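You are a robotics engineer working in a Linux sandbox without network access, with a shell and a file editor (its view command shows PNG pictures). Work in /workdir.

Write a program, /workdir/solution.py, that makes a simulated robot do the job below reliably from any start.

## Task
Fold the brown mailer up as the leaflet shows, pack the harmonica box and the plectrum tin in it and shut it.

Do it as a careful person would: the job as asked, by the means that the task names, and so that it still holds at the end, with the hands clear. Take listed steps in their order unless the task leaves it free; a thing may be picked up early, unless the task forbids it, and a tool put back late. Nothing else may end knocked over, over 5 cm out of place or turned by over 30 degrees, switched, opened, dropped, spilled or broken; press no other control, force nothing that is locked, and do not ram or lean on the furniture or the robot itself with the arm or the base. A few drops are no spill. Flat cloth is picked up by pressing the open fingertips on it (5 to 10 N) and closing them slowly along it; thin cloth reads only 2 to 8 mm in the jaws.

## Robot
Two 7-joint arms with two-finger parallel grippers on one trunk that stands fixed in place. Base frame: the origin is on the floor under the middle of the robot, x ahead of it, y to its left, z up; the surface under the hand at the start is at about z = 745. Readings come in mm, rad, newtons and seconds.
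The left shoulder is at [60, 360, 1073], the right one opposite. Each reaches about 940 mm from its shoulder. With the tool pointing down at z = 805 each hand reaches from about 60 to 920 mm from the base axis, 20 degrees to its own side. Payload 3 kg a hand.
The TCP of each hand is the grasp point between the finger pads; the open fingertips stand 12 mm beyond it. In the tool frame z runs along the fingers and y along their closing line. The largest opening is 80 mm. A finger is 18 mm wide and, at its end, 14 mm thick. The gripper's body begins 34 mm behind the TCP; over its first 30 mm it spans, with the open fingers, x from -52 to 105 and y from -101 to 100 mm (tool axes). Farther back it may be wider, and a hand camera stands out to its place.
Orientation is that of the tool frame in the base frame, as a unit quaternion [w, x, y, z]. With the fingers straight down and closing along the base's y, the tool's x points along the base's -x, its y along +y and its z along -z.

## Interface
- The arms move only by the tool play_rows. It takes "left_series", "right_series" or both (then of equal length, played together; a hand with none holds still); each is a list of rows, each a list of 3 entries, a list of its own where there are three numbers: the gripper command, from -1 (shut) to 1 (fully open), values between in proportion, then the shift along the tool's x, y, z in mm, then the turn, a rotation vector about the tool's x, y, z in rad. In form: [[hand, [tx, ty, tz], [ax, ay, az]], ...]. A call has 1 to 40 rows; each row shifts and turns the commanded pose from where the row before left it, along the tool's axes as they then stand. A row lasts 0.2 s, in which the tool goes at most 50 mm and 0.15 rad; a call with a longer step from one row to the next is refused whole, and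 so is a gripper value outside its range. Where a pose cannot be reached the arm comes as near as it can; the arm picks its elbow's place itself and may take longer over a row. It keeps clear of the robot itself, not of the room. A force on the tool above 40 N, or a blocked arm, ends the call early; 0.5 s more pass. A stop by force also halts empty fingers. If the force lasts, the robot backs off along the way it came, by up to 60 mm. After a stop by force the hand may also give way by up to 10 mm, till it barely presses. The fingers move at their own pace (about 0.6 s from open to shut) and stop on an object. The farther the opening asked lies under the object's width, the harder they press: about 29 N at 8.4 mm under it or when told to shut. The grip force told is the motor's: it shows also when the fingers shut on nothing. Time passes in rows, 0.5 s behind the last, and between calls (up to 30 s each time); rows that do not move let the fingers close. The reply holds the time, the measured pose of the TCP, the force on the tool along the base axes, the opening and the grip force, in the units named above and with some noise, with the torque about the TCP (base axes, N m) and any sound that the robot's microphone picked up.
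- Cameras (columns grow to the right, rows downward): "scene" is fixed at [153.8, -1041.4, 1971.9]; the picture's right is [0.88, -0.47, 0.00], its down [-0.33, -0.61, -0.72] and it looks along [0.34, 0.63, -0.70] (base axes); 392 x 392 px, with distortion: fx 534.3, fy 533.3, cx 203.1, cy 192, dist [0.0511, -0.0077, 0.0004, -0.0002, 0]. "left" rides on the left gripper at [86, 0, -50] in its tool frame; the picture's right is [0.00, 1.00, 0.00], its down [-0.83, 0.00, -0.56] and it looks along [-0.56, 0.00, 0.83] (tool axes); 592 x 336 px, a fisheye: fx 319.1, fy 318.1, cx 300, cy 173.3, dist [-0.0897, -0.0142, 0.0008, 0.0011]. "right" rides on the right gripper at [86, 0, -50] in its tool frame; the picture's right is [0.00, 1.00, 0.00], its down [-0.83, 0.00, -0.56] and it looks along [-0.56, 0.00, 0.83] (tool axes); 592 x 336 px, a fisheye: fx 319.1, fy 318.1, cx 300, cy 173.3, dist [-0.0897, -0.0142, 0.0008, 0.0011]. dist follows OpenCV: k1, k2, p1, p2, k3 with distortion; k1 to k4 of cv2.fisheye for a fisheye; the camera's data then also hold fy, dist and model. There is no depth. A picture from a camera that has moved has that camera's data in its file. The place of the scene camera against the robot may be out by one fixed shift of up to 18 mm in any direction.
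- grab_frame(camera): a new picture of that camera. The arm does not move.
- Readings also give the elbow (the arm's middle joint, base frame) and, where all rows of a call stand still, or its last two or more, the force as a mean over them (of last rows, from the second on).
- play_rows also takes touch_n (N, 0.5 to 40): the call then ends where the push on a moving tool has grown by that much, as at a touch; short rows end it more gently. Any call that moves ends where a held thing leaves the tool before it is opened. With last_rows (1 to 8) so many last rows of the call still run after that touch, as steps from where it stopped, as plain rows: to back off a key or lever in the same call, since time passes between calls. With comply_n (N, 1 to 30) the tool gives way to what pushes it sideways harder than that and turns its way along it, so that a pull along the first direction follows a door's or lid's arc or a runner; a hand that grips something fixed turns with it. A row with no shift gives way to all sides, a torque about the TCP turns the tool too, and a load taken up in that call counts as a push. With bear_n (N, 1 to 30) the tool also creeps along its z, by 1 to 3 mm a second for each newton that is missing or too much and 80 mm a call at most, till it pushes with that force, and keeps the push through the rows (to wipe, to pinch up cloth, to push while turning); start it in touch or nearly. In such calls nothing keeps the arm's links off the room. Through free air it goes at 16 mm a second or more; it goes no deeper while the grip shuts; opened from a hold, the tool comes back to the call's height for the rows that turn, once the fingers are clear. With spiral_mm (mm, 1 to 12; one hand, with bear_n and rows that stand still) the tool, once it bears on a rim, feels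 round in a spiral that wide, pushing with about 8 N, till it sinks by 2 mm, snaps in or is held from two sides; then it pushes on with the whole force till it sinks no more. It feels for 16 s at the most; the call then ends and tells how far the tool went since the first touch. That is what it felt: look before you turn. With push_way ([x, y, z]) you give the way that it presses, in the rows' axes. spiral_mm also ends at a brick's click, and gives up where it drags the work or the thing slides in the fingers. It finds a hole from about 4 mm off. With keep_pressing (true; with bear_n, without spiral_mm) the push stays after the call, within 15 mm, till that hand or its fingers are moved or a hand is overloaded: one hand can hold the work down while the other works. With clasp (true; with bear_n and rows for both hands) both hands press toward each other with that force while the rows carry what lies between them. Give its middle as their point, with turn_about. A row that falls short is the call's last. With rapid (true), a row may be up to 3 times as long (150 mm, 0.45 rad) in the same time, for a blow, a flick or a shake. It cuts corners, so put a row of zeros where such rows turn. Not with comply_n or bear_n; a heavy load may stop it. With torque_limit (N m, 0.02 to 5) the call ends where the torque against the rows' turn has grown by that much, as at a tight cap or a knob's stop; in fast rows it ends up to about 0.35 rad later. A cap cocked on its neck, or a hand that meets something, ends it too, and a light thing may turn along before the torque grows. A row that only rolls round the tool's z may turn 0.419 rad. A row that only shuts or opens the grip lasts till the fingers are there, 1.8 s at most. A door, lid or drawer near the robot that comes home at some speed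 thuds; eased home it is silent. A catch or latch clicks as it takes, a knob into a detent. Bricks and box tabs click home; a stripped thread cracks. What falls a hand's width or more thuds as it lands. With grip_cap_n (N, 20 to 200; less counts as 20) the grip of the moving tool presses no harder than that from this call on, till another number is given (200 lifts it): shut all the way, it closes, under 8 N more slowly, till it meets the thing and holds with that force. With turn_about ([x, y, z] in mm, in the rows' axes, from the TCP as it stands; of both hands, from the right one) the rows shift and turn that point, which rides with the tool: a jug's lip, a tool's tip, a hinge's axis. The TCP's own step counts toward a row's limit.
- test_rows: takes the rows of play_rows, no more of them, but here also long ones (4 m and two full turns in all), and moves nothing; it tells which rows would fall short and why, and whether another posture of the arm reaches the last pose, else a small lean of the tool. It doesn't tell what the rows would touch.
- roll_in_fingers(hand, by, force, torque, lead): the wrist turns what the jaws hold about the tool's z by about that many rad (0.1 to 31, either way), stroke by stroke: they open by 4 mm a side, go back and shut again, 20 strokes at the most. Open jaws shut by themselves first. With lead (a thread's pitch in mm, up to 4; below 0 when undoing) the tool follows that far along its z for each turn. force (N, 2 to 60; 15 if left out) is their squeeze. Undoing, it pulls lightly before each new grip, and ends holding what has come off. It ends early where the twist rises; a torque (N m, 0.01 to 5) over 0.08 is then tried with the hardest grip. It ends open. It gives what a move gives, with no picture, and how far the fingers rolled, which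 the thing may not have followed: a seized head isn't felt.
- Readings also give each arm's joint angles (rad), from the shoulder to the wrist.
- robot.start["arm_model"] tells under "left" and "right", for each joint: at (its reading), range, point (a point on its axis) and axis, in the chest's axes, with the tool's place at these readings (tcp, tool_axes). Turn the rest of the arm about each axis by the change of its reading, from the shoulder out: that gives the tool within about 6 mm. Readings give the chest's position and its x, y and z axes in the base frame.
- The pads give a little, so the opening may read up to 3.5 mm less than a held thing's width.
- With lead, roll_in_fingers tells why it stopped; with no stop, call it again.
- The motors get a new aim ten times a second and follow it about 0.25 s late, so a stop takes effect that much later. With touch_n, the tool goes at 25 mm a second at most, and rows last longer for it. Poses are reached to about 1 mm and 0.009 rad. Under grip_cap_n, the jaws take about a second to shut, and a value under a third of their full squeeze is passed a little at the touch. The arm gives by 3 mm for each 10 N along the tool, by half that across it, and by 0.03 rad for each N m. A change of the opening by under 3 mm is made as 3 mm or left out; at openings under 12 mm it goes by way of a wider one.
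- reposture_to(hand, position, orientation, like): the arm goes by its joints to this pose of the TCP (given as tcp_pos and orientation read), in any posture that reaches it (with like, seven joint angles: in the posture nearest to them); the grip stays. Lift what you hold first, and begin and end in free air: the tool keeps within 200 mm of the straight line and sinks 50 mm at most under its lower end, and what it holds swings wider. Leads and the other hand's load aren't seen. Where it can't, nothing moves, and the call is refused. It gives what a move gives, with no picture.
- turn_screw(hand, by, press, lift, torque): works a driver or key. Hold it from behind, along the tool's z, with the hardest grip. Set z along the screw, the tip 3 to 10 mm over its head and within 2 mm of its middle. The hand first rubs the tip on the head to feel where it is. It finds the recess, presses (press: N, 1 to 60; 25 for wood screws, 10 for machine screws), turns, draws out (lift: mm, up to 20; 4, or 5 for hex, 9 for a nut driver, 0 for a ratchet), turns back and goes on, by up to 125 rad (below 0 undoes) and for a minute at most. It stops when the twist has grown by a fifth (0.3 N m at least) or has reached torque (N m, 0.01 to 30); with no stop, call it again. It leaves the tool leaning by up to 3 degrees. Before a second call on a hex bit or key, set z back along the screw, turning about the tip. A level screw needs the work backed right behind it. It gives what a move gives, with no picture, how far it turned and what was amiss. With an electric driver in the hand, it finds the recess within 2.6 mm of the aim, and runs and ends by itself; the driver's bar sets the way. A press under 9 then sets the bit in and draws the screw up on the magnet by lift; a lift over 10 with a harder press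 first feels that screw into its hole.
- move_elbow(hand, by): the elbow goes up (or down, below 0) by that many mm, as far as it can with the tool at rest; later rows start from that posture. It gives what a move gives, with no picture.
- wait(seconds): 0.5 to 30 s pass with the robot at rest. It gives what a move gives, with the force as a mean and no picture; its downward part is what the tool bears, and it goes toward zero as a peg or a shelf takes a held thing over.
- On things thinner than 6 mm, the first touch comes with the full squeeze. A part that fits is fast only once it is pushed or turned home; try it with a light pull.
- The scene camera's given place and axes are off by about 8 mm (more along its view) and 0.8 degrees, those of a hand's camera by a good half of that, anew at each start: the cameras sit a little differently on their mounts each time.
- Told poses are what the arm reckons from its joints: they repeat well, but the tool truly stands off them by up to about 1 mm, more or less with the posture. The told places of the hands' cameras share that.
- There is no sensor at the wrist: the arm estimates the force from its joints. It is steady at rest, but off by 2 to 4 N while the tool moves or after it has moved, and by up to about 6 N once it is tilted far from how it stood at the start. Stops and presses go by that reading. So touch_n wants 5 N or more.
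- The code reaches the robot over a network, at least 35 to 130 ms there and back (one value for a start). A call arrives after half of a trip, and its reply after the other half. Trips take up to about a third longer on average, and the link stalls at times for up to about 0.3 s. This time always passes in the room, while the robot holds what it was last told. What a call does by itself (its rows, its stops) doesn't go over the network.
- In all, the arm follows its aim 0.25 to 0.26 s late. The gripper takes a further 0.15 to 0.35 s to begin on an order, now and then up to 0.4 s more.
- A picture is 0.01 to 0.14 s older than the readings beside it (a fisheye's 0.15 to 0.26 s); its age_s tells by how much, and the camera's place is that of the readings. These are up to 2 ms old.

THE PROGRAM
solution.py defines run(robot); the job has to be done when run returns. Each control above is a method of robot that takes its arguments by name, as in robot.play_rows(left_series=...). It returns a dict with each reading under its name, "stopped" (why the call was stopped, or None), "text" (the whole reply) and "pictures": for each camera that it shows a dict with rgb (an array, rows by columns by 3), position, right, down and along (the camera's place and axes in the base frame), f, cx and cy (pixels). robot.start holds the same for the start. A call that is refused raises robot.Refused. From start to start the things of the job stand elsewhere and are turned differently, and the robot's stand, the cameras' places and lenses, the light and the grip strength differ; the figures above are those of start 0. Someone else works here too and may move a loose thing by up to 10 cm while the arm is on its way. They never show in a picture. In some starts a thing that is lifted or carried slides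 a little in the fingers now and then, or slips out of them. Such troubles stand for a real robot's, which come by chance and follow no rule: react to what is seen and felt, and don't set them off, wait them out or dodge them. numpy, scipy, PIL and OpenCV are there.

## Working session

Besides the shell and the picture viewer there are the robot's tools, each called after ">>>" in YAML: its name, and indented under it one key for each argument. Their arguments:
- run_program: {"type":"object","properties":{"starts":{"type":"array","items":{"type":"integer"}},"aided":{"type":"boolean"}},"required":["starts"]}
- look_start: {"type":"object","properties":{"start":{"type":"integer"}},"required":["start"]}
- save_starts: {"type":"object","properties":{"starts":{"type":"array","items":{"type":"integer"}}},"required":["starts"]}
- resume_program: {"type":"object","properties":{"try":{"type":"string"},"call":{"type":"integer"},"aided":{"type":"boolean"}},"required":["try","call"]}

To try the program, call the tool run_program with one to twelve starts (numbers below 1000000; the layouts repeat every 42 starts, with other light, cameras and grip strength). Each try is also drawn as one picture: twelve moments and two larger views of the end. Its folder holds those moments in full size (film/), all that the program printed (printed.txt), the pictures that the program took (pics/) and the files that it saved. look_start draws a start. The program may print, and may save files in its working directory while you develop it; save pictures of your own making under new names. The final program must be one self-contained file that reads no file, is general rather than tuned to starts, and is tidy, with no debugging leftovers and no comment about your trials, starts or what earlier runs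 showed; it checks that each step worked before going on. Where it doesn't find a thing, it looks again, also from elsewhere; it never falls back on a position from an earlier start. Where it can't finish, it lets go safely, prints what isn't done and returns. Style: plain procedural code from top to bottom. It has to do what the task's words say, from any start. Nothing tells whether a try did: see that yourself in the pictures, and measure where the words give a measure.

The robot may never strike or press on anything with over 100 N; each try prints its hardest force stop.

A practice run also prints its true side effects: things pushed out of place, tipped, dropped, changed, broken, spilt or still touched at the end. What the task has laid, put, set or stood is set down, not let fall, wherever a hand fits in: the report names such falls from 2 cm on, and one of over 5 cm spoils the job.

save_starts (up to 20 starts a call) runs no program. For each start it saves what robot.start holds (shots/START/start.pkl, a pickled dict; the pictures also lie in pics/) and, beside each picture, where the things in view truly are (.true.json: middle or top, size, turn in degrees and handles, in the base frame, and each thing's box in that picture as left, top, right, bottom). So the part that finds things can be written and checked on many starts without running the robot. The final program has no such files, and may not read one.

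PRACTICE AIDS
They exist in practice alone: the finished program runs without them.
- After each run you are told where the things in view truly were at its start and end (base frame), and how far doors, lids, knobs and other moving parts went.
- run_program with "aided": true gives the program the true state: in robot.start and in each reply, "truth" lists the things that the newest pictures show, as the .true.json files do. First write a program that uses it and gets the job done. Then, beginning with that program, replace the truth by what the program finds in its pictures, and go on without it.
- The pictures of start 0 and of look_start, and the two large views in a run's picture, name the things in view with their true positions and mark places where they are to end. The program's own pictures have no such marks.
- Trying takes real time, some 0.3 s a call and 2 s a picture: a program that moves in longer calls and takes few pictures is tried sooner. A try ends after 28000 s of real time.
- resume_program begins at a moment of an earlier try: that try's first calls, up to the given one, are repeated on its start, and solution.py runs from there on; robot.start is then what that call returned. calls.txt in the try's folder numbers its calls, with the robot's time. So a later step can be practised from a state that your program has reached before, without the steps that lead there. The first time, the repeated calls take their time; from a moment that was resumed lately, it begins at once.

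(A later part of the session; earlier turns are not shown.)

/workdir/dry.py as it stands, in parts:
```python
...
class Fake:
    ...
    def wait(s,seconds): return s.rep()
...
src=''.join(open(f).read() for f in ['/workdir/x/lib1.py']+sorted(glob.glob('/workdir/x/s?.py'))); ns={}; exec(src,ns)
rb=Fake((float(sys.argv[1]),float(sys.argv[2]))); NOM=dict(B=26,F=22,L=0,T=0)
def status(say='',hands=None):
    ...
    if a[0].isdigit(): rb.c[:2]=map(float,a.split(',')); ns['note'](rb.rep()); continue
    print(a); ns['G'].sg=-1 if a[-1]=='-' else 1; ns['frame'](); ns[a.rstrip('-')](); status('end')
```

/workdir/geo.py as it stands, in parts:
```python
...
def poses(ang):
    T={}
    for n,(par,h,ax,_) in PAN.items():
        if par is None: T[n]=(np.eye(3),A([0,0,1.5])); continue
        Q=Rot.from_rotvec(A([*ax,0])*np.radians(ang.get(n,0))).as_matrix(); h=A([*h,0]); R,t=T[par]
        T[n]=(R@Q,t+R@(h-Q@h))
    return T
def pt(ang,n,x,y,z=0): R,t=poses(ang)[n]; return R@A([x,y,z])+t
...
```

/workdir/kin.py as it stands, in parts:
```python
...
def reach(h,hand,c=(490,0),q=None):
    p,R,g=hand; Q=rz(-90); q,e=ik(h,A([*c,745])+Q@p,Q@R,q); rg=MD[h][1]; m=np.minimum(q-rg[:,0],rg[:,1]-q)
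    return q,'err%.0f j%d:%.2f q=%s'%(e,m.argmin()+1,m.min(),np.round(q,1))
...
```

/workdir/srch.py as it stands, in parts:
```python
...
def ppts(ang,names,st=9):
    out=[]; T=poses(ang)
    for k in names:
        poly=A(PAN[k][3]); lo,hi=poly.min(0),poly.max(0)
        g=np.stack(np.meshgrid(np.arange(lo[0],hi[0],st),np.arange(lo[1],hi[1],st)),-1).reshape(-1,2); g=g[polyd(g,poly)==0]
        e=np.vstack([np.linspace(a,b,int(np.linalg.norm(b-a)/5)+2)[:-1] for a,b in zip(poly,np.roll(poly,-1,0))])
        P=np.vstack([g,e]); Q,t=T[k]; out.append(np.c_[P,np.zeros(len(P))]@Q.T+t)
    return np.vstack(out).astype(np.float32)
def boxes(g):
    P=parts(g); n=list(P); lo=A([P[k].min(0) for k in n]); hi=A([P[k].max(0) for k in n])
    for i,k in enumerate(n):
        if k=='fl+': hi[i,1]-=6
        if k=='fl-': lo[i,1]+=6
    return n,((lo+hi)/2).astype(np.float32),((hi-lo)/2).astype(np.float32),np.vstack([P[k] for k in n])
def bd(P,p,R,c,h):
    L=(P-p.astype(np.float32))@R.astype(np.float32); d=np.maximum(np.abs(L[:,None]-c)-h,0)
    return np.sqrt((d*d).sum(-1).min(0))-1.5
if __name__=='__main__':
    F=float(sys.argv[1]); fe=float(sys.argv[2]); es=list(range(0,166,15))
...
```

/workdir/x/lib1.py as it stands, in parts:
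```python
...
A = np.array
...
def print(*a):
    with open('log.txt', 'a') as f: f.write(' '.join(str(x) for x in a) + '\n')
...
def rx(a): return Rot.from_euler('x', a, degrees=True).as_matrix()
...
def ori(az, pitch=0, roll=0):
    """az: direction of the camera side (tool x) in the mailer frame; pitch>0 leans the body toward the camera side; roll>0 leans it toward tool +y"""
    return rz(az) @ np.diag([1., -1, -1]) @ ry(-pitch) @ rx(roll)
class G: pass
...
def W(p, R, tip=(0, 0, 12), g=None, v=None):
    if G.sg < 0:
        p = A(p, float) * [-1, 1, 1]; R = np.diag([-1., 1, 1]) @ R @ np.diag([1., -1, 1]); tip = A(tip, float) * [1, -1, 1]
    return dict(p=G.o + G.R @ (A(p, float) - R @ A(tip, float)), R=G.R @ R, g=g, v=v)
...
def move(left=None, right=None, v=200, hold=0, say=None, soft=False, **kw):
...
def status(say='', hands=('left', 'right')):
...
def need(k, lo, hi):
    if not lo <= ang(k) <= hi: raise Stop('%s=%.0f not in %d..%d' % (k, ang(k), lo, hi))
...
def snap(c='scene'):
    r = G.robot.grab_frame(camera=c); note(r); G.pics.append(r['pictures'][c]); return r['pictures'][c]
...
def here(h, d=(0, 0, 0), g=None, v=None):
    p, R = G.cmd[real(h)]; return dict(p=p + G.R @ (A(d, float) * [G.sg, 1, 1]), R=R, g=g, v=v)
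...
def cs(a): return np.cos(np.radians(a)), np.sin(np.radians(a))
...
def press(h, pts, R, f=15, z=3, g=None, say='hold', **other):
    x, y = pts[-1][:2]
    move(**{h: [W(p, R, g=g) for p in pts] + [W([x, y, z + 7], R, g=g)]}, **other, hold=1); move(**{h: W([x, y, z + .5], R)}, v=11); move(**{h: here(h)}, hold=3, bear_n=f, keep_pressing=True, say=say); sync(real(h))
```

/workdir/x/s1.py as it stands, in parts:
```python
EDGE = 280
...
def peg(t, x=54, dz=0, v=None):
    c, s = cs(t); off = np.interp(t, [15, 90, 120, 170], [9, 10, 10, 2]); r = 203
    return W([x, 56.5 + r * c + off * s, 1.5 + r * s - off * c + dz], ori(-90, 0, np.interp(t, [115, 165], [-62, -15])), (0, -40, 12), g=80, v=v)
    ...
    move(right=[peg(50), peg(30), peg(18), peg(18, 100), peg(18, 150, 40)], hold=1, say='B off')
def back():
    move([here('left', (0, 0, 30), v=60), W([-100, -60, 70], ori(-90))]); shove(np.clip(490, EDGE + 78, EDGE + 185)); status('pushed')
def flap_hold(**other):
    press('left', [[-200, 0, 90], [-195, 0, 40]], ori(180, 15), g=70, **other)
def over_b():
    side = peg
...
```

>>> resume_program:
  try: "021_start198"
  call: 11
  aided: true

```text
start 198: the program ran to its end; ended at 32 s after 3 calls; force stops 0; side effects: none; picture: runs/024_start198/film.png
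truly, at the start (base frame, mm): brown mailer middle [469.0, 6.0, 746.0], turned -92.0 degrees; harmonica box middle [598.0, 214.0, 756.0], turned -112.0 degrees; brown mailer inside top [473.0, 6.0, 748.0], turned -92.0 degrees; plectrum tin middle [643.0, -279.0, 754.0], turned -165.0 degrees; brown mailer right inner wall middle [462.0, -183.0, 746.0], turned to 0.0 degrees (shut 90.0, open 0.0); brown mailer left lid wing middle [647.0, 100.0, 746.0], turned to 0.0 degrees (shut 90.0, open 0.0); brown mailer right wall top middle [463.0, -149.0, 746.0], turned to -0.0 degrees (shut 90.0, open 0.0); brown mailer left back ear middle [559.0, 113.0, 746.0], turned to 0.0 degrees (shut 90.0, open 0.0); brown mailer right outer wall middle [465.0, -114.0, 746.0], turned to -0.0 degrees (shut 90.0, open 0.0); brown mailer left inner wall middle [475.0, 195.0, 746.0], turned to 0.0 degrees (shut 90.0, open 0.0); reel nut middle [390.0, -405.0, 752.0], turned -90.0 degrees; brown mailer left wall top middle [474.0, 161.0, 746.0], turned to 0.0 degrees (shut 90.0, open 0.0); reel table middle [465.0, -420.0, 752.0], turned -90.0 degrees; brown mailer right front ear middle [378.0, -101.0, 746.0], turned to -0.0 degrees (shut 90.0, open 0.0); brown mailer left outer wall middle [473.0, 126.0, 746.0], turned to -0.0 degrees (shut 90.0, open 0.0); brown mailer right back ear middle [552.0, -107.0, 746.0], turned to 0.0 degrees (shut 90.0, open 0.0)
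truly, at the end (base frame, mm): brown mailer middle [354.0, 11.0, 747.0], turned -92.0 degrees; harmonica box middle [598.0, 214.0, 756.0], turned -112.0 degrees; brown mailer inside top [358.0, 10.0, 748.0], turned -92.0 degrees; plectrum tin middle [643.0, -279.0, 754.0], turned -165.0 degrees; brown mailer right inner wall middle [346.0, -178.0, 747.0], turned to 0.0 degrees (shut 90.0, open 0.0); brown mailer right wall top middle [348.0, -144.0, 747.0], turned to -0.0 degrees (shut 90.0, open 0.0); brown mailer right front ear middle [263.0, -96.0, 747.0], turned to 0.0 degrees (shut 90.0, open 0.0); brown mailer left inner wall middle [362.0, 200.0, 747.0], turned to 0.1 degrees (shut 90.0, open 0.0); brown mailer left front ear middle [272.0, 124.0, 747.0], turned to 0.2 degrees (shut 90.0, open 0.0); brown mailer left wall top middle [360.0, 165.0, 747.0], turned to 0.0 degrees (shut 90.0, open 0.0); brown mailer right outer wall middle [349.0, -109.0, 747.0], turned to 0.0 degrees (shut 90.0, open 0.0); brown mailer left outer wall middle [359.0, 130.0, 747.0], turned to 0.0 degrees (shut 90.0, open 0.0); brown mailer right back ear middle [433.0, -103.0, 760.0], turned to 0.0 degrees (shut 90.0, open 0.0); brown mailer left back ear middle [442.0, 117.0, 760.0], turned to 0.0 degrees (shut 90.0, open 0.0); brown mailer front wall middle [266.0, 14.0, 747.0], turned to 1.2 degrees (shut 90.0, open 0.0); brown mailer back wall middle [439.0, 7.0, 760.0], turned to 25.8 degrees (shut 90.0, open 0.0)
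truly, parts that move: brown mailer right inner wall turns from 90 (shut) to 0 (open) degrees: 0 at the start, 0 to 0 on the way, 0 at the end; brown mailer left lid wing turns from 90 (shut) to 0 (open) degrees: 0 at the start, 0 to 0 on the way, 0 at the end; brown mailer right wall top turns from 90 (shut) to 0 (open) degrees: -0 at the start, -0 to -0 on the way, -0 at the end; brown mailer left back ear turns from 90 (shut) to 0 (open) degrees: 0 at the start, 0 to 0 on the way, 0 at the end; brown mailer right outer wall turns from 90 (shut) to 0 (open) degrees: -0 at the start, -0 to -0 on the way, 0 at the end; brown mailer left inner wall turns from 90 (shut) to 0 (open) degrees: 0 at the start, 0 to 0.1 on the way, 0.1 at the end; brown mailer left wall top turns from 90 (shut) to 0 (open) degrees: 0 at the start, 0 to 0 on the way, 0 at the end; brown mailer right front ear turns from 90 (shut) to 0 (open) degrees: -0 at the start, -0 to -0 on the way, 0 at the end
```

```bash
cd /workdir && ./lg
```

```text
== /workdir/runs/024_start198
   !! ['left hand : row 10 (row 10: joint 4 at its end ; short by 15.0 mm and 0.0 rad)']
0 32s stopped  |l F0,-1,1 e1,0,39 |r F0,1,1 e-1,0,27 > B=26
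STOP None
```

```bash
cd /workdir && python3 - <<'E'
s=open('/workdir/x/s1.py').read()
i=s.index('def back():'); j=s.index('def flap_hold')
s=s[:i]+'''def back():
    H = ori(-90, -3); d = np.clip(490, EDGE + 78, EDGE + 185) - G.T['brown mailer']['centre'][0]
    move([here('left', (0, 0, 12), v=60), W([0, 36, 9], H, g=80)], hold=1)
    move([W([0, 38, 2.8], H, v=15), W([0, 50 + d, 2.8], H, v=70), W([0, 46 + d, 2.8], H, v=40), W([0, 40 + d, 20], H, v=60), W([-20, 10 + d, 70], ori(-90))], hold=1, say='pushed')
'''+s[j:]
open('/workdir/x/s1.py','w').write(s)
E
python3 dry.py 358 0 edge back 465,0 over_b ear_b && ./go back over_b ear_b
```

```text
edge
back
over_b
ear_b
```

>>> resume_program:
  try: "021_start198"
  call: 11
  aided: true

```text
start 198: the program ran to its end; ended at 47 s after 12 calls; force stops 0; side effects: band mailer flap is still touched; band mailer left inner is still touched; picture: runs/025_start198/film.png
truly, at the start (base frame, mm): brown mailer middle [469.0, 6.0, 746.0], turned -92.0 degrees; harmonica box middle [598.0, 214.0, 756.0], turned -112.0 degrees; brown mailer inside top [473.0, 6.0, 748.0], turned -92.0 degrees; plectrum tin middle [643.0, -279.0, 754.0], turned -165.0 degrees; brown mailer right inner wall middle [462.0, -183.0, 746.0], turned to 0.0 degrees (shut 90.0, open 0.0); brown mailer left lid wing middle [647.0, 100.0, 746.0], turned to 0.0 degrees (shut 90.0, open 0.0); brown mailer right wall top middle [463.0, -149.0, 746.0], turned to -0.0 degrees (shut 90.0, open 0.0); brown mailer left back ear middle [559.0, 113.0, 746.0], turned to 0.0 degrees (shut 90.0, open 0.0); brown mailer right outer wall middle [465.0, -114.0, 746.0], turned to -0.0 degrees (shut 90.0, open 0.0); brown mailer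 left inner wall middle [475.0, 195.0, 746.0], turned to 0.0 degrees (shut 90.0, open 0.0); reel nut middle [390.0, -405.0, 752.0], turned -90.0 degrees; brown mailer left wall top middle [474.0, 161.0, 746.0], turned to 0.0 degrees (shut 90.0, open 0.0); reel table middle [465.0, -420.0, 752.0], turned -90.0 degrees; brown mailer right front ear middle [378.0, -101.0, 746.0], turned to -0.0 degrees (shut 90.0, open 0.0); brown mailer left outer wall middle [473.0, 126.0, 746.0], turned to -0.0 degrees (shut 90.0, open 0.0); brown mailer right back ear middle [552.0, -107.0, 746.0], turned to 0.0 degrees (shut 90.0, open 0.0)
truly, at the end (base frame, mm): brown mailer middle [464.0, 6.0, 747.0], turned -92.0 degrees; harmonica box middle [598.0, 214.0, 756.0], turned -112.0 degrees; brown mailer inside top [468.0, 6.0, 748.0], turned -92.0 degrees; plectrum tin middle [643.0, -279.0, 754.0], turned -165.0 degrees; brown mailer left inner wall middle [472.0, 195.0, 746.0], turned to 0.1 degrees (shut 90.0, open 0.0); brown mailer tuck flap middle [337.0, 11.0, 773.0], turned to 3.3 degrees (shut 90.0, open 0.0); brown mailer left wall top middle [470.0, 161.0, 746.0], turned to -0.1 degrees (shut 90.0, open 0.0); brown mailer front wall middle [376.0, 10.0, 747.0], turned to 1.0 degrees (shut 90.0, open 0.0); brown mailer left outer wall middle [469.0, 126.0, 747.0], turned to -0.0 degrees (shut 90.0, open 0.0); brown mailer left back ear middle [504.0, 115.0, 768.0], turned to -6.0 degrees (shut 90.0, open 0.0); brown mailer lid middle [418.0, 8.0, 782.0], turned to 46.9 degrees (shut 90.0, open 0.0); brown mailer left lid wing middle [422.0, 108.0, 782.0], turned to 0.0 degrees (shut 90.0, open 0.0); brown mailer right front ear middle [373.0, -100.0, 747.0], turned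 to 0.1 degrees (shut 90.0, open 0.0); brown mailer left front ear middle [382.0, 120.0, 747.0], turned to 0.9 degrees (shut 90.0, open 0.0); brown mailer right lid wing middle [414.0, -92.0, 782.0], turned to 0.0 degrees (shut 90.0, open 0.0); brown mailer back wall middle [497.0, 5.0, 767.0], turned to 138.8 degrees (shut 90.0, open 0.0)
truly, parts that move: brown mailer right inner wall turns from 90 (shut) to 0 (open) degrees: 0 at the start, 0 to 0 on the way, 0 at the end; brown mailer left lid wing turns from 90 (shut) to 0 (open) degrees: 0 at the start, 0 to 0 on the way, 0 at the end; brown mailer right wall top turns from 90 (shut) to 0 (open) degrees: -0 at the start, -0 to -0 on the way, -0 at the end; brown mailer left back ear turns from 90 (shut) to 0 (open) degrees: 0 at the start, -6 to 0 on the way, -6 at the end; brown mailer right outer wall turns from 90 (shut) to 0 (open) degrees: -0 at the start, -0 to 0.6 on the way, 0.1 at the end; brown mailer left inner wall turns from 90 (shut) to 0 (open) degrees: 0 at the start, 0 to 0.5 on the way, 0.1 at the end; brown mailer left wall top turns from 90 (shut) to 0 (open) degrees: 0 at the start, -0.1 to 0.4 on the way, -0.1 at the end; brown mailer right front ear turns from 90 (shut) to 0 (open) degrees: -0 at the start, -0 to 0.1 on the way, 0.1 at the end
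```

```bash
cd /workdir && ./lg
```

```text
== /workdir/runs/025_start198
0 31s pushed |l F1,0,1 e-1,0,-3 > B=22 M1,111,1 y0 t0
#### end back 1 t=30.6 B=22 T=1
1 38s hold |l F0,-5,16 > 
2 40s under |r F2,1,2 > 
3 42s to 65 |r F1,1,1 > B=60 L=7 M0,0,3 y0 t1
4 43s to 110 |r F3,1,1 > B=106 M0,-1,4 y0 t2
5 45s to 155 |r F2,0,3 > B=137 lbe=-3 L=26 T=3
6 46s to 165 |r F2,1,3 > lbe=-5 L=38
7 47s to 172 |r F1,0,2 > L=47
STOP B=139 not in 150..185
```

```bash
cd /workdir && ./an 025 5 7; ./an 025 -d -120 25 4 5 7
```

```text
5 L [-195.    0.    4.] tip-/li=-1 tip+/li=-1 tip-/table=2 tip+/table=2
5 R [  17. -126.  107.] tip-/T=-1 | gap 148
7 L [-195.    0.    4.] tip-/li=-1 tip+/li=-1 tip-/table=2 tip+/table=2
7 R [  15. -143.   41.] tip-/T=-1 | gap 122
```

View /workdir/v/a.png

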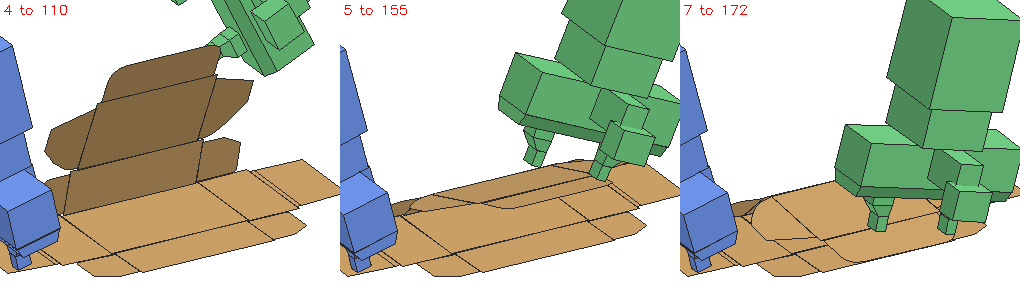

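```bash
cd /workdir && tail -4 runs/025_start198/calls.txt && cat > x/s2.py <<'E'
def test():
    def P(y, z, p=-10): return W([10, y, z], ori(-90, p, 0), g=80)
    move(right=[P(-110, 40), P(-20, 48), P(10, 48, -20)], v=100, say='slid')
    for t in (140, 146, 152, 158, 164, 170, 176):
        c, s = cs(t); move(right=P(56.5 + 52 * c + 4 * s, 1.5 + 52 * s - 2 * c, -15), v=30, hold=2, say='to %d' % t, soft=True)
        if G.r['right_wrist_force'][2] > 22: break
    snap('right'); status()
    move(right=[P(56.5 + 52 * cs(t)[0] + 12 * cs(t)[1], 1.5 + 52 * cs(t)[1], -np.interp(t, [90, 170], [45, 15])) for t in (150, 130, 110)] + [P(110, 60, -45), P(170, 100, -45)], v=100, hold=3); snap('left'); status('off')
E
./go test
```

```text
20 45.3 s play_rows
21 46.3 s play_rows
22 47.0 s play_rows
23 47.1 s grab_frame
```

>>> resume_program:
  try: "025_start198"
  call: 23
  aided: true

```text
start 198: the program ran to its end; ended at 62 s after 11 calls; force stops 0; side effects: band mailer left inner is still touched; picture: runs/026_start198/film.png
truly, at the start (base frame, mm): brown mailer middle [469.0, 6.0, 746.0], turned -92.0 degrees; harmonica box middle [598.0, 214.0, 756.0], turned -112.0 degrees; brown mailer inside top [473.0, 6.0, 748.0], turned -92.0 degrees; plectrum tin middle [643.0, -279.0, 754.0], turned -165.0 degrees; brown mailer right inner wall middle [462.0, -183.0, 746.0], turned to 0.0 degrees (shut 90.0, open 0.0); brown mailer left lid wing middle [647.0, 100.0, 746.0], turned to 0.0 degrees (shut 90.0, open 0.0); brown mailer right wall top middle [463.0, -149.0, 746.0], turned to -0.0 degrees (shut 90.0, open 0.0); brown mailer left back ear middle [559.0, 113.0, 746.0], turned to 0.0 degrees (shut 90.0, open 0.0); brown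 mailer right outer wall middle [465.0, -114.0, 746.0], turned to -0.0 degrees (shut 90.0, open 0.0); brown mailer left inner wall middle [475.0, 195.0, 746.0], turned to 0.0 degrees (shut 90.0, open 0.0); reel nut middle [390.0, -405.0, 752.0], turned -90.0 degrees; brown mailer left wall top middle [474.0, 161.0, 746.0], turned to 0.0 degrees (shut 90.0, open 0.0); reel table middle [465.0, -420.0, 752.0], turned -90.0 degrees; brown mailer right front ear middle [378.0, -101.0, 746.0], turned to -0.0 degrees (shut 90.0, open 0.0); brown mailer left outer wall middle [473.0, 126.0, 746.0], turned to -0.0 degrees (shut 90.0, open 0.0); brown mailer right back ear middle [552.0, -107.0, 746.0], turned to 0.0 degrees (shut 90.0, open 0.0)
truly, at the end (base frame, mm): brown mailer middle [493.0, 10.0, 747.0], turned -85.0 degrees; harmonica box middle [598.0, 214.0, 756.0], turned -112.0 degrees; plectrum tin middle [643.0, -279.0, 754.0], turned -165.0 degrees; brown mailer left inner wall middle [478.0, 199.0, 746.0], turned to 0.1 degrees (shut 90.0, open 0.0); brown mailer left wall top middle [481.0, 165.0, 746.0], turned to -0.1 degrees (shut 90.0, open 0.0); brown mailer left outer wall middle [483.0, 130.0, 747.0], turned to -0.1 degrees (shut 90.0, open 0.0); brown mailer back wall middle [563.0, 16.0, 775.0], turned to 64.1 degrees (shut 90.0, open 0.0); brown mailer lid middle [528.0, 13.0, 828.0], turned to 88.6 degrees (shut 90.0, open 0.0); brown mailer left back ear middle [554.0, 126.0, 774.0], turned to -0.9 degrees (shut 90.0, open 0.0); brown mailer right lid wing middle [536.0, -87.0, 829.0], turned to -1.0 degrees (shut 90.0, open 0.0); brown mailer right back ear middle [572.0, -94.0, 773.0], turned to -0.9 degrees (shut 90.0, open 0.0); brown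 mailer left front ear middle [398.0, 113.0, 747.0], turned to 0.9 degrees (shut 90.0, open 0.0); brown mailer left lid wing middle [520.0, 113.0, 829.0], turned to -1.3 degrees (shut 90.0, open 0.0); brown mailer tuck flap middle [459.0, 7.0, 872.0], turned to -14.5 degrees (shut 90.0, open 0.0); brown mailer right outer wall middle [503.0, -109.0, 747.0], turned to 0.0 degrees (shut 90.0, open 0.0); brown mailer right wall top middle [506.0, -144.0, 747.0], turned to -0.0 degrees (shut 90.0, open 0.0)
truly, parts that move: brown mailer right inner wall turns from 90 (shut) to 0 (open) degrees: 0 at the start, 0 to 0 on the way, 0 at the end; brown mailer left lid wing turns from 90 (shut) to 0 (open) degrees: 0 at the start, -9.7 to 0 on the way, -1.3 at the end; brown mailer right wall top turns from 90 (shut) to 0 (open) degrees: -0 at the start, -0 to -0 on the way, -0 at the end; brown mailer left back ear turns from 90 (shut) to 0 (open) degrees: 0 at the start, -5.9 to 0 on the way, -0.9 at the end; brown mailer right outer wall turns from 90 (shut) to 0 (open) degrees: -0 at the start, -0 to 0.6 on the way, 0 at the end; brown mailer left inner wall turns from 90 (shut) to 0 (open) degrees: 0 at the start, 0 to 0.5 on the way, 0.1 at the end; brown mailer left wall top turns from 90 (shut) to 0 (open) degrees: 0 at the start, -0.1 to 0.4 on the way, -0.1 at the end; brown mailer right front ear turns from 90 (shut) to 0 (open) degrees: -0 at the start, -0 to 0.1 on the way, 0.1 at the end
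```

```bash
cd /workdir && ./lg
```

```text
== /workdir/runs/026_start198
0 50s slid |r F-1,-2,2 > B=66 L=126 M0,7,1 y1 t0
1 51s to 140 |r F1,-3,5 e-1,-1,2 > B=64 L=136 lw=-2 rw=-2 T=-3 M0,7,0 y1 t0
2 52s to 146 |r F0,-1,10 e-1,2,4 > B=66 T=-9 M0,7,0 y1 t0
3 54s to 152 |r F0,1,15 e-1,3,6 > B=69 T=-18 M0,7,0 y1 t0
4 55s to 158 |r F0,-6,10 e-2,-1,4 > B=72 lw=-6 rw=-6 T=-30 M0,7,0 y1 t0
5 56s to 164 |r F0,-8,15 e-3,-1,6 > lw=-9 rw=-9 T=-31 M0,7,0 y1 t0
6 58s to 170 |r F1,-7,12 e-2,-1,5 >  M-3,16,0 y4 t0
7 59s to 176 |r F1,-6,10 e-1,-1,3 >  M-5,29,0 y7 t0
8 59s  |l F1,-2,15 |r F1,-6,10 e-1,-1,3 >  M-5,29,0 y7 t0
   !! ['right hand : row 13 (row 13: the arm is stretched; short by 7.0 mm and 0.0 rad)']
9 62s stopped  |r F0,0,-1 e1,-21,-14 > B=64 L=89 lw=-1 rw=-1 T=-14 M-5,29,1 y7 t0
STOP None
```

```bash
cd /workdir && cat > x/s2.py <<'E'
def test():
    R = ori(-90, -12, 12)
    def P(t, dz=0, v=None):
        c, s = cs(t); return W([-40, 56.5 + 63.5 * c + 2, 3 + 63.5 * s + dz], R, g=0, v=v)
    move([here('left', (0, 0, 90), v=100), W([-190, 20, 120], ori(-135, 0, 10)), P(139, 50), P(139, 6)], hold=1, say='above')
    for t in (140, 146, 152, 158, 164, 170, 176):
        move(P(t), v=30, hold=2, say='to %d' % t, soft=True)
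        if G.r['left_wrist_force'][2] > 24: break
    snap('right'); status()
    move([P(150, 5), P(135, 10), P(135, 50), W([-200, 30, 130], ori(-90))], v=100, hold=1, say='off')
    press('left', [[-200, 0, 90], [-195, 0, 40]], ori(-90, 0, 0), g=70)
    move(right=[peg(t) for t in (165, 155, 140, 125, 110, 95, 80)] + [peg(80, 170)], hold=3, say='B off')
    wait(5); status('waited')
E
python3 dry.py 465 0 over_b test; ./go test
```

```text
over_b
test
```

>>> resume_program:
  try: "025_start198"
  call: 23
  aided: true

```text
start 198: the program ran to its end; ended at 75 s after 12 calls; force stops 0; side effects: band mailer left side is still touched; band mailer left roll is still touched; band mailer left inner is still touched; band mailer left dust is still touched; picture: runs/027_start198/film.png
truly, at the start (base frame, mm): brown mailer middle [469.0, 6.0, 746.0], turned -92.0 degrees; harmonica box middle [598.0, 214.0, 756.0], turned -112.0 degrees; brown mailer inside top [473.0, 6.0, 748.0], turned -92.0 degrees; plectrum tin middle [643.0, -279.0, 754.0], turned -165.0 degrees; brown mailer right inner wall middle [462.0, -183.0, 746.0], turned to 0.0 degrees (shut 90.0, open 0.0); brown mailer left lid wing middle [647.0, 100.0, 746.0], turned to 0.0 degrees (shut 90.0, open 0.0); brown mailer right wall top middle [463.0, -149.0, 746.0], turned to -0.0 degrees (shut 90.0, open 0.0); brown mailer left back ear middle [559.0, 113.0, 746.0], turned to 0.0 degrees (shut 90.0, open 0.0); brown mailer right outer wall middle [465.0, -114.0, 746.0], turned to -0.0 degrees (shut 90.0, open 0.0); brown mailer left inner wall middle [475.0, 195.0, 746.0], turned to 0.0 degrees (shut 90.0, open 0.0); reel nut middle [390.0, -405.0, 752.0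], turned -90.0 degrees; brown mailer left wall top middle [474.0, 161.0, 746.0], turned to 0.0 degrees (shut 90.0, open 0.0); reel table middle [465.0, -420.0, 752.0], turned -90.0 degrees; brown mailer right front ear middle [378.0, -101.0, 746.0], turned to -0.0 degrees (shut 90.0, open 0.0); brown mailer left outer wall middle [473.0, 126.0, 746.0], turned to -0.0 degrees (shut 90.0, open 0.0); brown mailer right back ear middle [552.0, -107.0, 746.0], turned to 0.0 degrees (shut 90.0, open 0.0)
truly, at the end (base frame, mm): brown mailer middle [463.0, 6.0, 746.0], turned -93.0 degrees; harmonica box middle [598.0, 214.0, 756.0], turned -112.0 degrees; brown mailer inside top [467.0, 6.0, 748.0], turned -93.0 degrees; plectrum tin middle [643.0, -279.0, 754.0], turned -165.0 degrees; brown mailer left inner wall middle [471.0, 195.0, 746.0], turned to 0.1 degrees (shut 90.0, open 0.0); brown mailer left wall top middle [470.0, 161.0, 746.0], turned to -0.1 degrees (shut 90.0, open 0.0); brown mailer left outer wall middle [468.0, 126.0, 746.0], turned to -0.0 degrees (shut 90.0, open 0.0); brown mailer left back ear middle [507.0, 113.0, 773.0], turned to -17.2 degrees (shut 90.0, open 0.0); brown mailer left lid wing middle [424.0, 108.0, 802.0], turned to 3.9 degrees (shut 90.0, open 0.0); brown mailer left front ear middle [381.0, 120.0, 748.0], turned to 0.9 degrees (shut 90.0, open 0.0); brown mailer back wall middle [496.0, 4.0, 768.0], turned to 136.6 degrees (shut 90.0, open 0.0); brown mailer lid middle [420.0, 8.0, 804.0], turned to 28.7 degrees (shut 90.0, open 0.0); brown mailer front wall middle [375.0, 10.0, 747.0], turned to 1.3 degrees (shut 90.0, open 0.0); brown mailer right back ear middle [498.0, -105.0, 773.0], turned to -17.2 degrees (shut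 90.0, open 0.0); brown mailer tuck flap middle [340.0, 11.0, 824.0], turned to 1.5 degrees (shut 90.0, open 0.0); brown mailer right lid wing middle [416.0, -92.0, 804.0], turned to 0.0 degrees (shut 90.0, open 0.0)
truly, parts that move: brown mailer right inner wall turns from 90 (shut) to 0 (open) degrees: 0 at the start, 0 to 0 on the way, 0 at the end; brown mailer left lid wing turns from 90 (shut) to 0 (open) degrees: 0 at the start, 0 to 3.9 on the way, 3.9 at the end; brown mailer right wall top turns from 90 (shut) to 0 (open) degrees: -0 at the start, -0 to -0 on the way, -0 at the end; brown mailer left back ear turns from 90 (shut) to 0 (open) degrees: 0 at the start, -37.9 to 0 on the way, -17.2 at the end; brown mailer right outer wall turns from 90 (shut) to 0 (open) degrees: -0 at the start, -0 to -0 on the way, -0 at the end; brown mailer left inner wall turns from 90 (shut) to 0 (open) degrees: 0 at the start, 0 to 0.1 on the way, 0.1 at the end; brown mailer left wall top turns from 90 (shut) to 0 (open) degrees: 0 at the start, -0.1 to 0 on the way, -0.1 at the end; brown mailer right front ear turns from 90 (shut) to 0 (open) degrees: -0 at the start, -0 to 0.1 on the way, 0.1 at the end
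```

```bash
cd /workdir && ./lg
```

```text
== /workdir/runs/027_start198
0 52s above |l F0,-1,1 e-1,1,-5 > B=140 lbe=-7 rbe=-7 L=46 T=3 M-2,0,1 y0 t0
1 53s to 140 |l F-3,-5,11 > B=142 lbe=-11 rbe=-11 L=43
2 54s to 146 |l F-1,-3,14 > B=146 lbe=-19 rbe=-19 L=38
3 56s to 152 |l F-1,-1,20 e-1,4,3 > B=149 lbe=-27 rbe=-27 L=34
4 57s to 158 |l F-2,0,25 e0,5,6 > B=152 lbe=-37 rbe=-37 L=30
5 57s  |l F-2,0,25 e0,5,6 |r F0,0,-1 > 
6 61s off |l F0,0,1 e-1,0,-5 > B=145 lbe=-26 L=38 M0,-1,3 y0 t2
7 65s hold |l F-3,-5,15 > 
8 70s B off |r F3,1,2 > B=137 lbe=-17 rbe=-17 L=29 lw=4
9 75s waited |l F-4,-2,14 |r F3,1,2 > 
#### end test 1 t=75.2 F=1 B=137 lbe=-17 rbe=-17 L=29 lw=4 T=2
```

```bash
cd /workdir
cat > srch2.py <<'E'
from srch import *
import kin,pickle,os
def oris_(hand='right'):
    if os.path.exists('/workdir/oris.pkl'): return pickle.load(open('/workdir/oris.pkl','rb'))
    oris=[]
    for p in range(-60,51,10):
        for r in (-45,-30,-15,0,15,30,45):
            for azs in (range(-90,-286,-15),range(-75,91,15)):
                q=None
                for az in azs:
                    f=min(1,abs(az+90)/60+.3)
                    for ff in ((f,1) if f<1 else (1,)): q,t=kin.reach('right',H([90,35,15],ori(az,p*ff,r*ff),(0,46,12)),(470,10),q)
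                    if t.startswith('err0') and float(t.split(':')[1][:4])>=.3: oris.append((az,p,r))
    pickle.dump(oris,open('/workdir/oris.pkl','wb')); return oris
if __name__=='__main__':
    base=eval(sys.argv[1]); es=list(range(0,151,15)); oris=oris_(); print(len(oris)); RS=[ori(*o) for o in oris]
    for g,s in eval(sys.argv[2]):
        n,c,h,V=boxes(g); work=[i for i,k in enumerate(n) if k[-1]==('+' if s>0 else '-') or (g==0 and k[-1] in '+-')]
        rest=[i for i in range(len(n)) if i not in work]; tipV=np.vstack([V[i*8:i*8+8] for i in work if n[i][:3]=='tip'])
        S=np.full((len(es),len(oris)),-99.); Z=np.zeros_like(S)
        for ie,e in enumerate(es):
            ang=dict(base,rbe=e,B=base['B']+8*cs(e)[0]); O=ppts(ang,['B','L','rw','F','rfe'],14); O=O[O[:,0]>-30]; E=ppts(ang,['rbe'],12)
            Q,t=poses(ang)['rbe']; nn=Q[:,2]
            for io,R in enumerate(RS):
                if R[0,2]>.3: continue
                W_=tipV@R.T; w=W_@nn; k=W_[w>w.max()-1].mean(0)
                for r in (12,22,32,42):
                    p=pt(ang,'rbe',85+38,56.5+r,-1.5)-k
                    zz=(V@R.T+p)[:,2].reshape(-1,8).min(1); t=zz[rest].min()-3
                    if t<4 or zz.min()<6: continue
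                    m=min(t,bd(E,p,R,c[rest],h[rest]).min())
                    if m<3: continue
                    d=bd(O,p,R,c,h); m=min(m,d[rest].min(),d[work].min()+4); sc=min(m,12)-r*.1
                    if sc>S[ie,io]: S[ie,io]=sc; Z[ie,io]=r
        Q=Rot.from_matrix(np.array(RS)).as_quat(); D=np.degrees(2*np.arccos(np.clip(np.abs(Q@Q.T),0,1))); pen=np.where(D>23,1e3,D*.04)
        tot=S[0].copy(); back=[]
        for ie in range(1,len(es)):
            cand=(tot-pen)+0; j=cand.argmax(1); back.append(j); tot=cand[np.arange(len(j)),j]+np.where(S[ie]<3,S[ie]*3-9,S[ie])
        i=tot.argmax(); path=[i]
        for j in back[::-1]: i=j[i]; path.append(i)
        print(g,s,'%.0f'%tot.max(),' '.join('%d:%s r%d s%.0f'%(e,str(oris[i]).replace(' ',''),Z[ie,i],S[ie,i]) for ie,(e,i) in enumerate(zip(es,path[::-1]))),flush=True)
E
time python3 srch2.py "dict(B=70,L=8,F=64)" "[(80,1),(80,-1),(0,1)]"; python3 srch2.py "dict(B=70,L=8,F=0)" "[(80,1),(80,-1),(0,1)]"
```

```text
1476
80 1 109 0:(-165,-50,0) r32 s9 15:(-180,-40,15) r22 s10 30:(-180,-40,15) r22 s10 45:(-195,-40,30) r22 s10 60:(-210,-30,30) r12 s10 75:(-210,-30,30) r12 s11 90:(-210,-30,30) r12 s11 105:(-225,-30,30) r12 s11 120:(-225,-30,30) r12 s11 135:(-240,-30,30) r12 s11 150:(-255,-30,30) r12 s11
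80 -1 105 0:(0,30,-15) r22 s7 15:(-15,30,-15) r22 s10 30:(-30,30,-30) r22 s10 45:(-45,20,-30) r12 s10 60:(-60,20,-30) r12 s11 75:(-60,20,-30) r12 s11 90:(-75,10,-45) r22 s10 105:(-90,0,-45) r12 s11 120:(-90,0,-45) r12 s11 135:(-105,0,-45) r12 s10 150:(-120,0,-45) r22 s10
0 1 85 0:(75,-50,15) r22 s-4 15:(60,-60,30) r42 s6 30:(60,-60,30) r42 s8 45:(90,-60,0) r32 s9 60:(90,-60,0) r32 s9 75:(90,-60,0) r42 s8 90:(75,-40,15) r22 s10 105:(75,-40,15) r12 s11 120:(75,-30,15) r12 s11 135:(60,-30,15) r12 s11 150:(75,-40,0) r12 s11
1476
80 1 111 0:(-165,-50,0) r32 s9 15:(-180,-40,15) r22 s10 30:(-195,-30,15) r22 s10 45:(-210,-30,15) r12 s10 60:(-210,-30,15) r12 s11 75:(-210,-30,15) r12 s11 90:(-210,-30,15) r12 s11 105:(-225,-30,15) r12 s11 120:(-225,-30,15) r12 s11 135:(-240,-30,15) r12 s11 150:(-240,-30,15) r12 s11
80 -1 109 0:(0,30,-15) r22 s7 15:(-15,30,-15) r22 s10 30:(-30,30,-30) r22 s10 45:(-45,20,-30) r12 s10 60:(-60,20,-30) r12 s11 75:(-75,20,-30) r12 s11 90:(-75,20,-30) r12 s11 105:(-75,20,-30) r12 s11 120:(-75,20,-30) r12 s11 135:(-75,20,-30) r12 s11 150:(-75,20,-30) r12 s11
0 1 98 0:(-120,-40,-30) r32 s4 15:(-135,-40,-30) r32 s6 30:(-150,-50,-30) r42 s8 45:(-165,-40,-15) r12 s11 60:(-180,-40,-15) r12 s11 75:(-195,-40,0) r12 s11 90:(-210,-40,0) r12 s11 105:(-210,-40,0) r12 s11 120:(-225,-50,15) r22 s10 135:(-225,-40,15) r12 s11 150:(-240,-40,15) r12 s11
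real	1m16.238s
user	1m16.298s
sys	0m0.138s
```

```bash
cd /workdir && sed -e "s/ang=dict(base,rbe=e,B=base\['B'\]+8\*cs(e)\[0\])/ang=dict(base,rfe=e,F=base['F']+8*cs(e)[0])/; s/\['B','L','rw','F','rfe'\]/['B','L','rw','F','rbe']/; s/ppts(ang,\['rbe'\],12)/ppts(ang,['rfe'],12)/; s/poses(ang)\['rbe'\]/poses(ang)['rfe']/; s/pt(ang,'rbe',85+38,56.5+r,-1.5)/pt(ang,'rfe',85+38,-56.5-r,-1.5)/" srch2.py > srch3.py && python3 srch3.py "dict(B=70,L=8,F=64,rbe=80)" "[(80,1),(80,-1),(0,1),(40,1),(40,-1)]"
```

```text
1476
80 1 111 0:(60,-10,30) r22 s10 15:(-285,-10,30) r22 s10 30:(-285,-10,30) r22 s10 45:(-285,-10,30) r22 s10 60:(90,0,30) r12 s11 75:(90,0,30) r12 s11 90:(90,-10,45) r12 s11 105:(90,-10,45) r12 s11 120:(90,-10,45) r12 s11 135:(90,-10,45) r12 s10 150:(90,0,30) r12 s11
80 -1 113 0:(-135,0,-30) r22 s10 15:(-135,-10,-30) r22 s10 30:(-135,-10,-30) r22 s10 45:(-120,-20,-30) r12 s11 60:(-105,-10,-30) r12 s11 75:(-105,-10,-30) r12 s11 90:(-105,-10,-30) r12 s11 105:(-105,-10,-30) r12 s11 120:(-105,-10,-15) r12 s11 135:(-105,-10,-15) r12 s11 150:(-105,-10,-15) r12 s11
0 1 111 0:(-210,-40,0) r22 s10 15:(-210,-40,0) r22 s10 30:(-210,-40,15) r12 s11 45:(-210,-40,15) r12 s11 60:(-210,-40,15) r12 s11 75:(-210,-40,15) r12 s11 90:(-210,-40,15) r12 s11 105:(-210,-40,15) r12 s11 120:(-195,-30,0) r22 s10 135:(-195,-20,0) r22 s10 150:(-210,-10,0) r22 s10
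40 1 109 0:(-240,-40,15) r22 s10 15:(-225,-40,15) r22 s10 30:(-210,-40,15) r12 s11 45:(-210,-40,15) r12 s11 60:(-195,-40,15) r12 s11 75:(-180,-30,0) r12 s11 90:(-165,-20,0) r22 s10 105:(-150,-10,0) r22 s10 120:(-135,-10,15) r12 s11 135:(-135,-10,15) r12 s11 150:(-120,-10,15) r12 s11
40 -1 113 0:(-135,0,-30) r22 s10 15:(-135,0,-30) r22 s10 30:(-120,-10,-30) r22 s10 45:(-105,-20,-30) r12 s11 60:(-90,-10,-30) r12 s11 75:(-90,0,-30) r12 s11 90:(-90,0,-30) r12 s11 105:(-90,0,-30) r12 s11 120:(-90,0,-30) r12 s11 135:(-90,0,-30) r12 s11 150:(-90,0,-30) r12 s11
```

```bash
cd /workdir && rm x/s2.py && python3 - <<'E'
s=open('/workdir/x/s1.py').read()
i=s.index('def flap_hold')
s=s[:i]+'''def wall(t, x, g, r=50, dz=0, v=None, lean=0):
    c, s = cs(t); return W([x, -56.5 - r * c, 1.5 + r * s + dz], rx(90 - t) @ ori(0 if x > 0 else 180, lean), (0, 0, 0), g=g, v=v)
def front():
    H = ori(-90); b = ang('B'); c, s = cs(b); p = A([40, 56.5 - 163 * c, 1.5 + 163 * s]); R = rx(32) @ ori(0); u = -R[:, 2]
    def Q(d, g, v=None): return W(p + u * d, R, (0, 0, 0), g=g, v=v)
    move([W([-40, 100, 60], H, g=80), W([-40, 98, 45 * np.tan(np.radians(b)) + 14], H), W([-40, 102, 4.5], H, v=40), W([-40, 102, 60], H), W([-200, 60, 120], H)], [W([220, 0, 190], ori(-45)), W([120, -120, 190], ori(0, 0, 20)), Q(70, 60)], say='tipped')
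    move(right=[Q(0, 60, 80)], say='in'); move(right=Q(0, 0), hold=4, say='grip')
    move(right=[wall(62, 40, 0, dz=6), wall(75, 40, 0, dz=3), wall(90, 40, 0, dz=3)], v=80, hold=1, say='F90')
    move(right=[wall(t, 40, 0, dz=3) for t in (105, 115, 125)], v=100, hold=1, say='F125')
    move(right=[wall(t, 40, 0, dz=2) for t in (105, 85, 66)], v=150)
    move(right=wall(66, 40, 40, dz=2), hold=3, say='open')
    move(right=[wall(66, 40, 40, 110), W([200, -60, 170], ori(-30))], say='F off'); need('F', 55, 75)
def flap_hold(**other):
    press('left', [[-200, 0, 110], [-195, 0, 40]], ori(180, 15), g=70, **other)
def over_b():
    t0 = ang('B') - 7
    flap_hold(right=[W([260, 100, 200], ori(-90)), peg(t0, 120, 30), peg(t0, 100)])
    move(right=peg(t0), v=60, say='under')
    for ts in ((35, 50, 65, 80, 95, 110), (125, 140), (146,), (152,)):
        move(right=[peg(t, v=150) for t in ts], hold=1, say='to %d' % ts[-1])
    move(right=[peg(t) for t in (140, 125, 110, 95, 80, 65)] + [peg(65, 170)], hold=1, say='B off'); need('B', 60, 105)
def ear_pose(side, th, e, r, o, d=38, off=0, v=None):
    c, s = cs(th); w = A([0, side * c, s]); m = A([0, -side * s, c]); c, s = cs(e); u = A([c, 0, 0]) + s * m; n = c * m - A([s, 0, 0]); R = ori(*o)
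    V = A([[x, y, 12] for x in (-8.8, 8.8) for y in (-40, -53.2)]) @ R.T; h = V @ n; k = np.average(V, 0, np.exp((h - h.max()) / 2))
    return W(A([85, side * 56.5, 1.5]) + r * w + d * u - k + n * (k @ n - h.max() - 1.5 - off), R, (0, 0, 0), g=80, v=v)
def ear_b():
    b = ang('B')
    T = ((0, 24, (0, 30, -17)), (15, 22, (-15, 30, -20)), (30, 20, (-30, 28, -27)), (45, 17, (-45, 22, -30)), (60, 15, (-60, 20, -31)), (75, 15, (-68, 16, -34)), (90, 15, (-76, 10, -38)), (105, 15, (-85, 4, -41)), (120, 15, (-94, 0, -43)), (135, 16, (-105, 0, -43)), (150, 18, (-115, 0, -43)), (165, 18, (-120, 0, -43)))
    def P(i, **k): return ear_pose(1, b + 8 * cs(T[i][0])[0], *T[i], **k)
    move(right=[W([300, 80, 150], ori(-45, 15)), ear_pose(1, b, *T[0], d=110, off=10), ear_pose(1, b, *T[0], d=70, off=10), ear_pose(1, b, *T[0], off=10, v=80)], say='behind')
    for a, z in ((0, 3), (3, 5), (5, 7), (7, 9), (9, 10), (10, 11), (11, 12)):
        move(right=[P(i, v=90) for i in range(a, z)], hold=1, say='ear %d' % T[z - 1][0])
    move(right=[P(i, off=2) for i in range(10, 3, -1)] + [P(4, off=12), W([220, 20, 130], ori(-90, 0, -20))], v=120, hold=1, say='ear off'); need('rbe', 55, 110)
def ear_f():
    b = ang('F')
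    T = ((0, 24, (-135, 0, -32)), (15, 22, (-135, -4, -30)), (30, 20, (-130, -8, -30)), (45, 17, (-120, -14, -30)), (60, 15, (-110, -12, -30)), (75, 15, (-105, -10, -30)), (90, 15, (-105, -10, -30)), (105, 15, (-105, -10, -30)), (120, 15, (-105, -10, -25)), (135, 16, (-105, -10, -20)), (150, 18, (-105, -10, -18)), (165, 18, (-105, -10, -18)))
    def P(i, **k): return ear_pose(-1, b + 8 * cs(T[i][0])[0], *T[i], **k)
    move(right=[W([240, -80, 120], ori(-120, 0, -25)), ear_pose(-1, b, *T[0], d=100, off=10), ear_pose(-1, b, *T[0], off=10, v=80)], say='before')
    for a, z in ((0, 3), (3, 5), (5, 7), (7, 9), (9, 10), (10, 11), (11, 12)):
        move(right=[P(i, v=90) for i in range(a, z)], hold=1, say='ear %d' % T[z - 1][0])
    move(right=[P(i, off=2) for i in range(10, 3, -1)] + [P(4, off=12), W([220, -20, 130], ori(-90, 0, -20))], v=120, hold=1, say='ear off'); need('rfe', 55, 110)
def swap():
    move([here('left', (0, 0, 0)), W([-260, -20, 140], ori(-120, 5))], [here('right', (0, 0, 80), v=100), W([280, 0, 150], ori(-90))]); flap_hold()
'''
open('/workdir/x/s1.py','w').write(s)
E
sed -i "s/NOM=dict(B=26,F=22,L=0,T=0)/NOM=dict(B=26,F=64,L=0,T=0)/; s/^    print(a); /    if a[:3]=='ear': NOM['B']=70\n    print(a); /" dry.py; python3 dry.py 358 0 edge back 465,0 front over_b ear_b ear_f swap- ear_b- ear_f- && ./go front over_b ear_b ear_f swap- ear_b- ear_f-; head -14 runs/025_start198/calls.txt | tail -4
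```

```text
edge
back
front
   tipped rj4=0.09@16
over_b
ear_b
ear_f
   before rj4=0.11@3
swap-
ear_b-
ear_f-
   before lj4=0.11@3
11 25.1 s play_rows
12 26.4 s play_rows
13 30.6 s play_rows
14 35.6 s play_rows
```

>>> resume_program:
  try: "025_start198"
  call: 13
  aided: true

```text
start 198: the program ran to its end; ended at 117 s after 41 calls; force stops 1, the hardest at 40 N; side effects: band mailer right inner is still touched; picture: runs/028_start198/film.png
truly, at the start (base frame, mm): brown mailer middle [469.0, 6.0, 746.0], turned -92.0 degrees; harmonica box middle [598.0, 214.0, 756.0], turned -112.0 degrees; brown mailer inside top [473.0, 6.0, 748.0], turned -92.0 degrees; plectrum tin middle [643.0, -279.0, 754.0], turned -165.0 degrees; brown mailer right inner wall middle [462.0, -183.0, 746.0], turned to 0.0 degrees (shut 90.0, open 0.0); brown mailer left lid wing middle [647.0, 100.0, 746.0], turned to 0.0 degrees (shut 90.0, open 0.0); brown mailer right wall top middle [463.0, -149.0, 746.0], turned to -0.0 degrees (shut 90.0, open 0.0); brown mailer left back ear middle [559.0, 113.0, 746.0], turned to 0.0 degrees (shut 90.0, open 0.0); brown mailer right outer wall middle [465.0, -114.0, 746.0], turned to -0.0 degrees (shut 90.0, open 0.0); brown mailer left inner wall middle [475.0, 195.0, 746.0], turned to 0.0 degrees (shut 90.0, open 0.0); reel nut middle [390.0, -405.0, 752.0], turned -90.0 degrees; brown mailer left wall top middle [474.0, 161.0, 746.0], turned to 0.0 degrees (shut 90.0, open 0.0); reel table middle [465.0, -420.0, 752.0], turned -90.0 degrees; brown mailer right front ear middle [378.0, -101.0, 746.0], turned to -0.0 degrees (shut 90.0, open 0.0); brown mailer left outer wall middle [473.0, 126.0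, 746.0], turned to -0.0 degrees (shut 90.0, open 0.0); brown mailer right back ear middle [552.0, -107.0, 746.0], turned to 0.0 degrees (shut 90.0, open 0.0)
truly, at the end (base frame, mm): brown mailer middle [468.0, 6.0, 747.0], turned -91.0 degrees; harmonica box middle [598.0, 214.0, 756.0], turned -112.0 degrees; brown mailer inside top [472.0, 5.0, 748.0], turned -91.0 degrees; plectrum tin middle [643.0, -279.0, 754.0], turned -165.0 degrees; brown mailer right inner wall middle [463.0, -184.0, 746.0], turned to 0.0 degrees (shut 90.0, open 0.0); brown mailer right wall top middle [464.0, -149.0, 747.0], turned to -0.0 degrees (shut 90.0, open 0.0); brown mailer left inner wall middle [472.0, 195.0, 746.0], turned to 0.1 degrees (shut 90.0, open 0.0); brown mailer left wall top middle [471.0, 160.0, 747.0], turned to -0.1 degrees (shut 90.0, open 0.0); brown mailer right outer wall middle [464.0, -114.0, 747.0], turned to -0.0 degrees (shut 90.0, open 0.0); brown mailer left outer wall middle [471.0, 125.0, 747.0], turned to 0.0 degrees (shut 90.0, open 0.0); brown mailer left back ear middle [543.0, 114.0, 772.0], turned to -1.2 degrees (shut 90.0, open 0.0); brown mailer right back ear middle [516.0, -84.0, 785.0], turned to 83.4 degrees (shut 90.0, open 0.0); brown mailer right front ear middle [410.0, -79.0, 786.0], turned to 87.4 degrees (shut 90.0, open 0.0); brown mailer left lid wing middle [582.0, 103.0, 851.0], turned to 0.0 degrees (shut 90.0, open 0.0); brown mailer left front ear middle [395.0, 117.0, 770.0], turned to 0.2 degrees (shut 90.0, open 0.0); brown mailer right lid wing middle [577.0, -98.0, 851.0], turned to 0.0 degrees (shut 90.0, open 0.0)
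truly, parts that move: brown mailer right inner wall turns from 90 (shut) to 0 (open) degrees: 0 at the start, 0 to 0 on the way, 0 at the end; brown mailer left lid wing turns from 90 (shut) to 0 (open) degrees: 0 at the start, 0 to 0 on the way, 0 at the end; brown mailer right wall top turns from 90 (shut) to 0 (open) degrees: -0 at the start, -0 to -0 on the way, -0 at the end; brown mailer left back ear turns from 90 (shut) to 0 (open) degrees: 0 at the start, -4.3 to 0 on the way, -1.2 at the end; brown mailer right outer wall turns from 90 (shut) to 0 (open) degrees: -0 at the start, -0 to 0.6 on the way, -0 at the end; brown mailer left inner wall turns from 90 (shut) to 0 (open) degrees: 0 at the start, 0 to 0.3 on the way, 0.1 at the end; brown mailer left wall top turns from 90 (shut) to 0 (open) degrees: 0 at the start, -0.1 to 0.4 on the way, -0.1 at the end; brown mailer right front ear turns from 90 (shut) to 0 (open) degrees: -0 at the start, -0 to 169.8 on the way, 87.4 at the end
```

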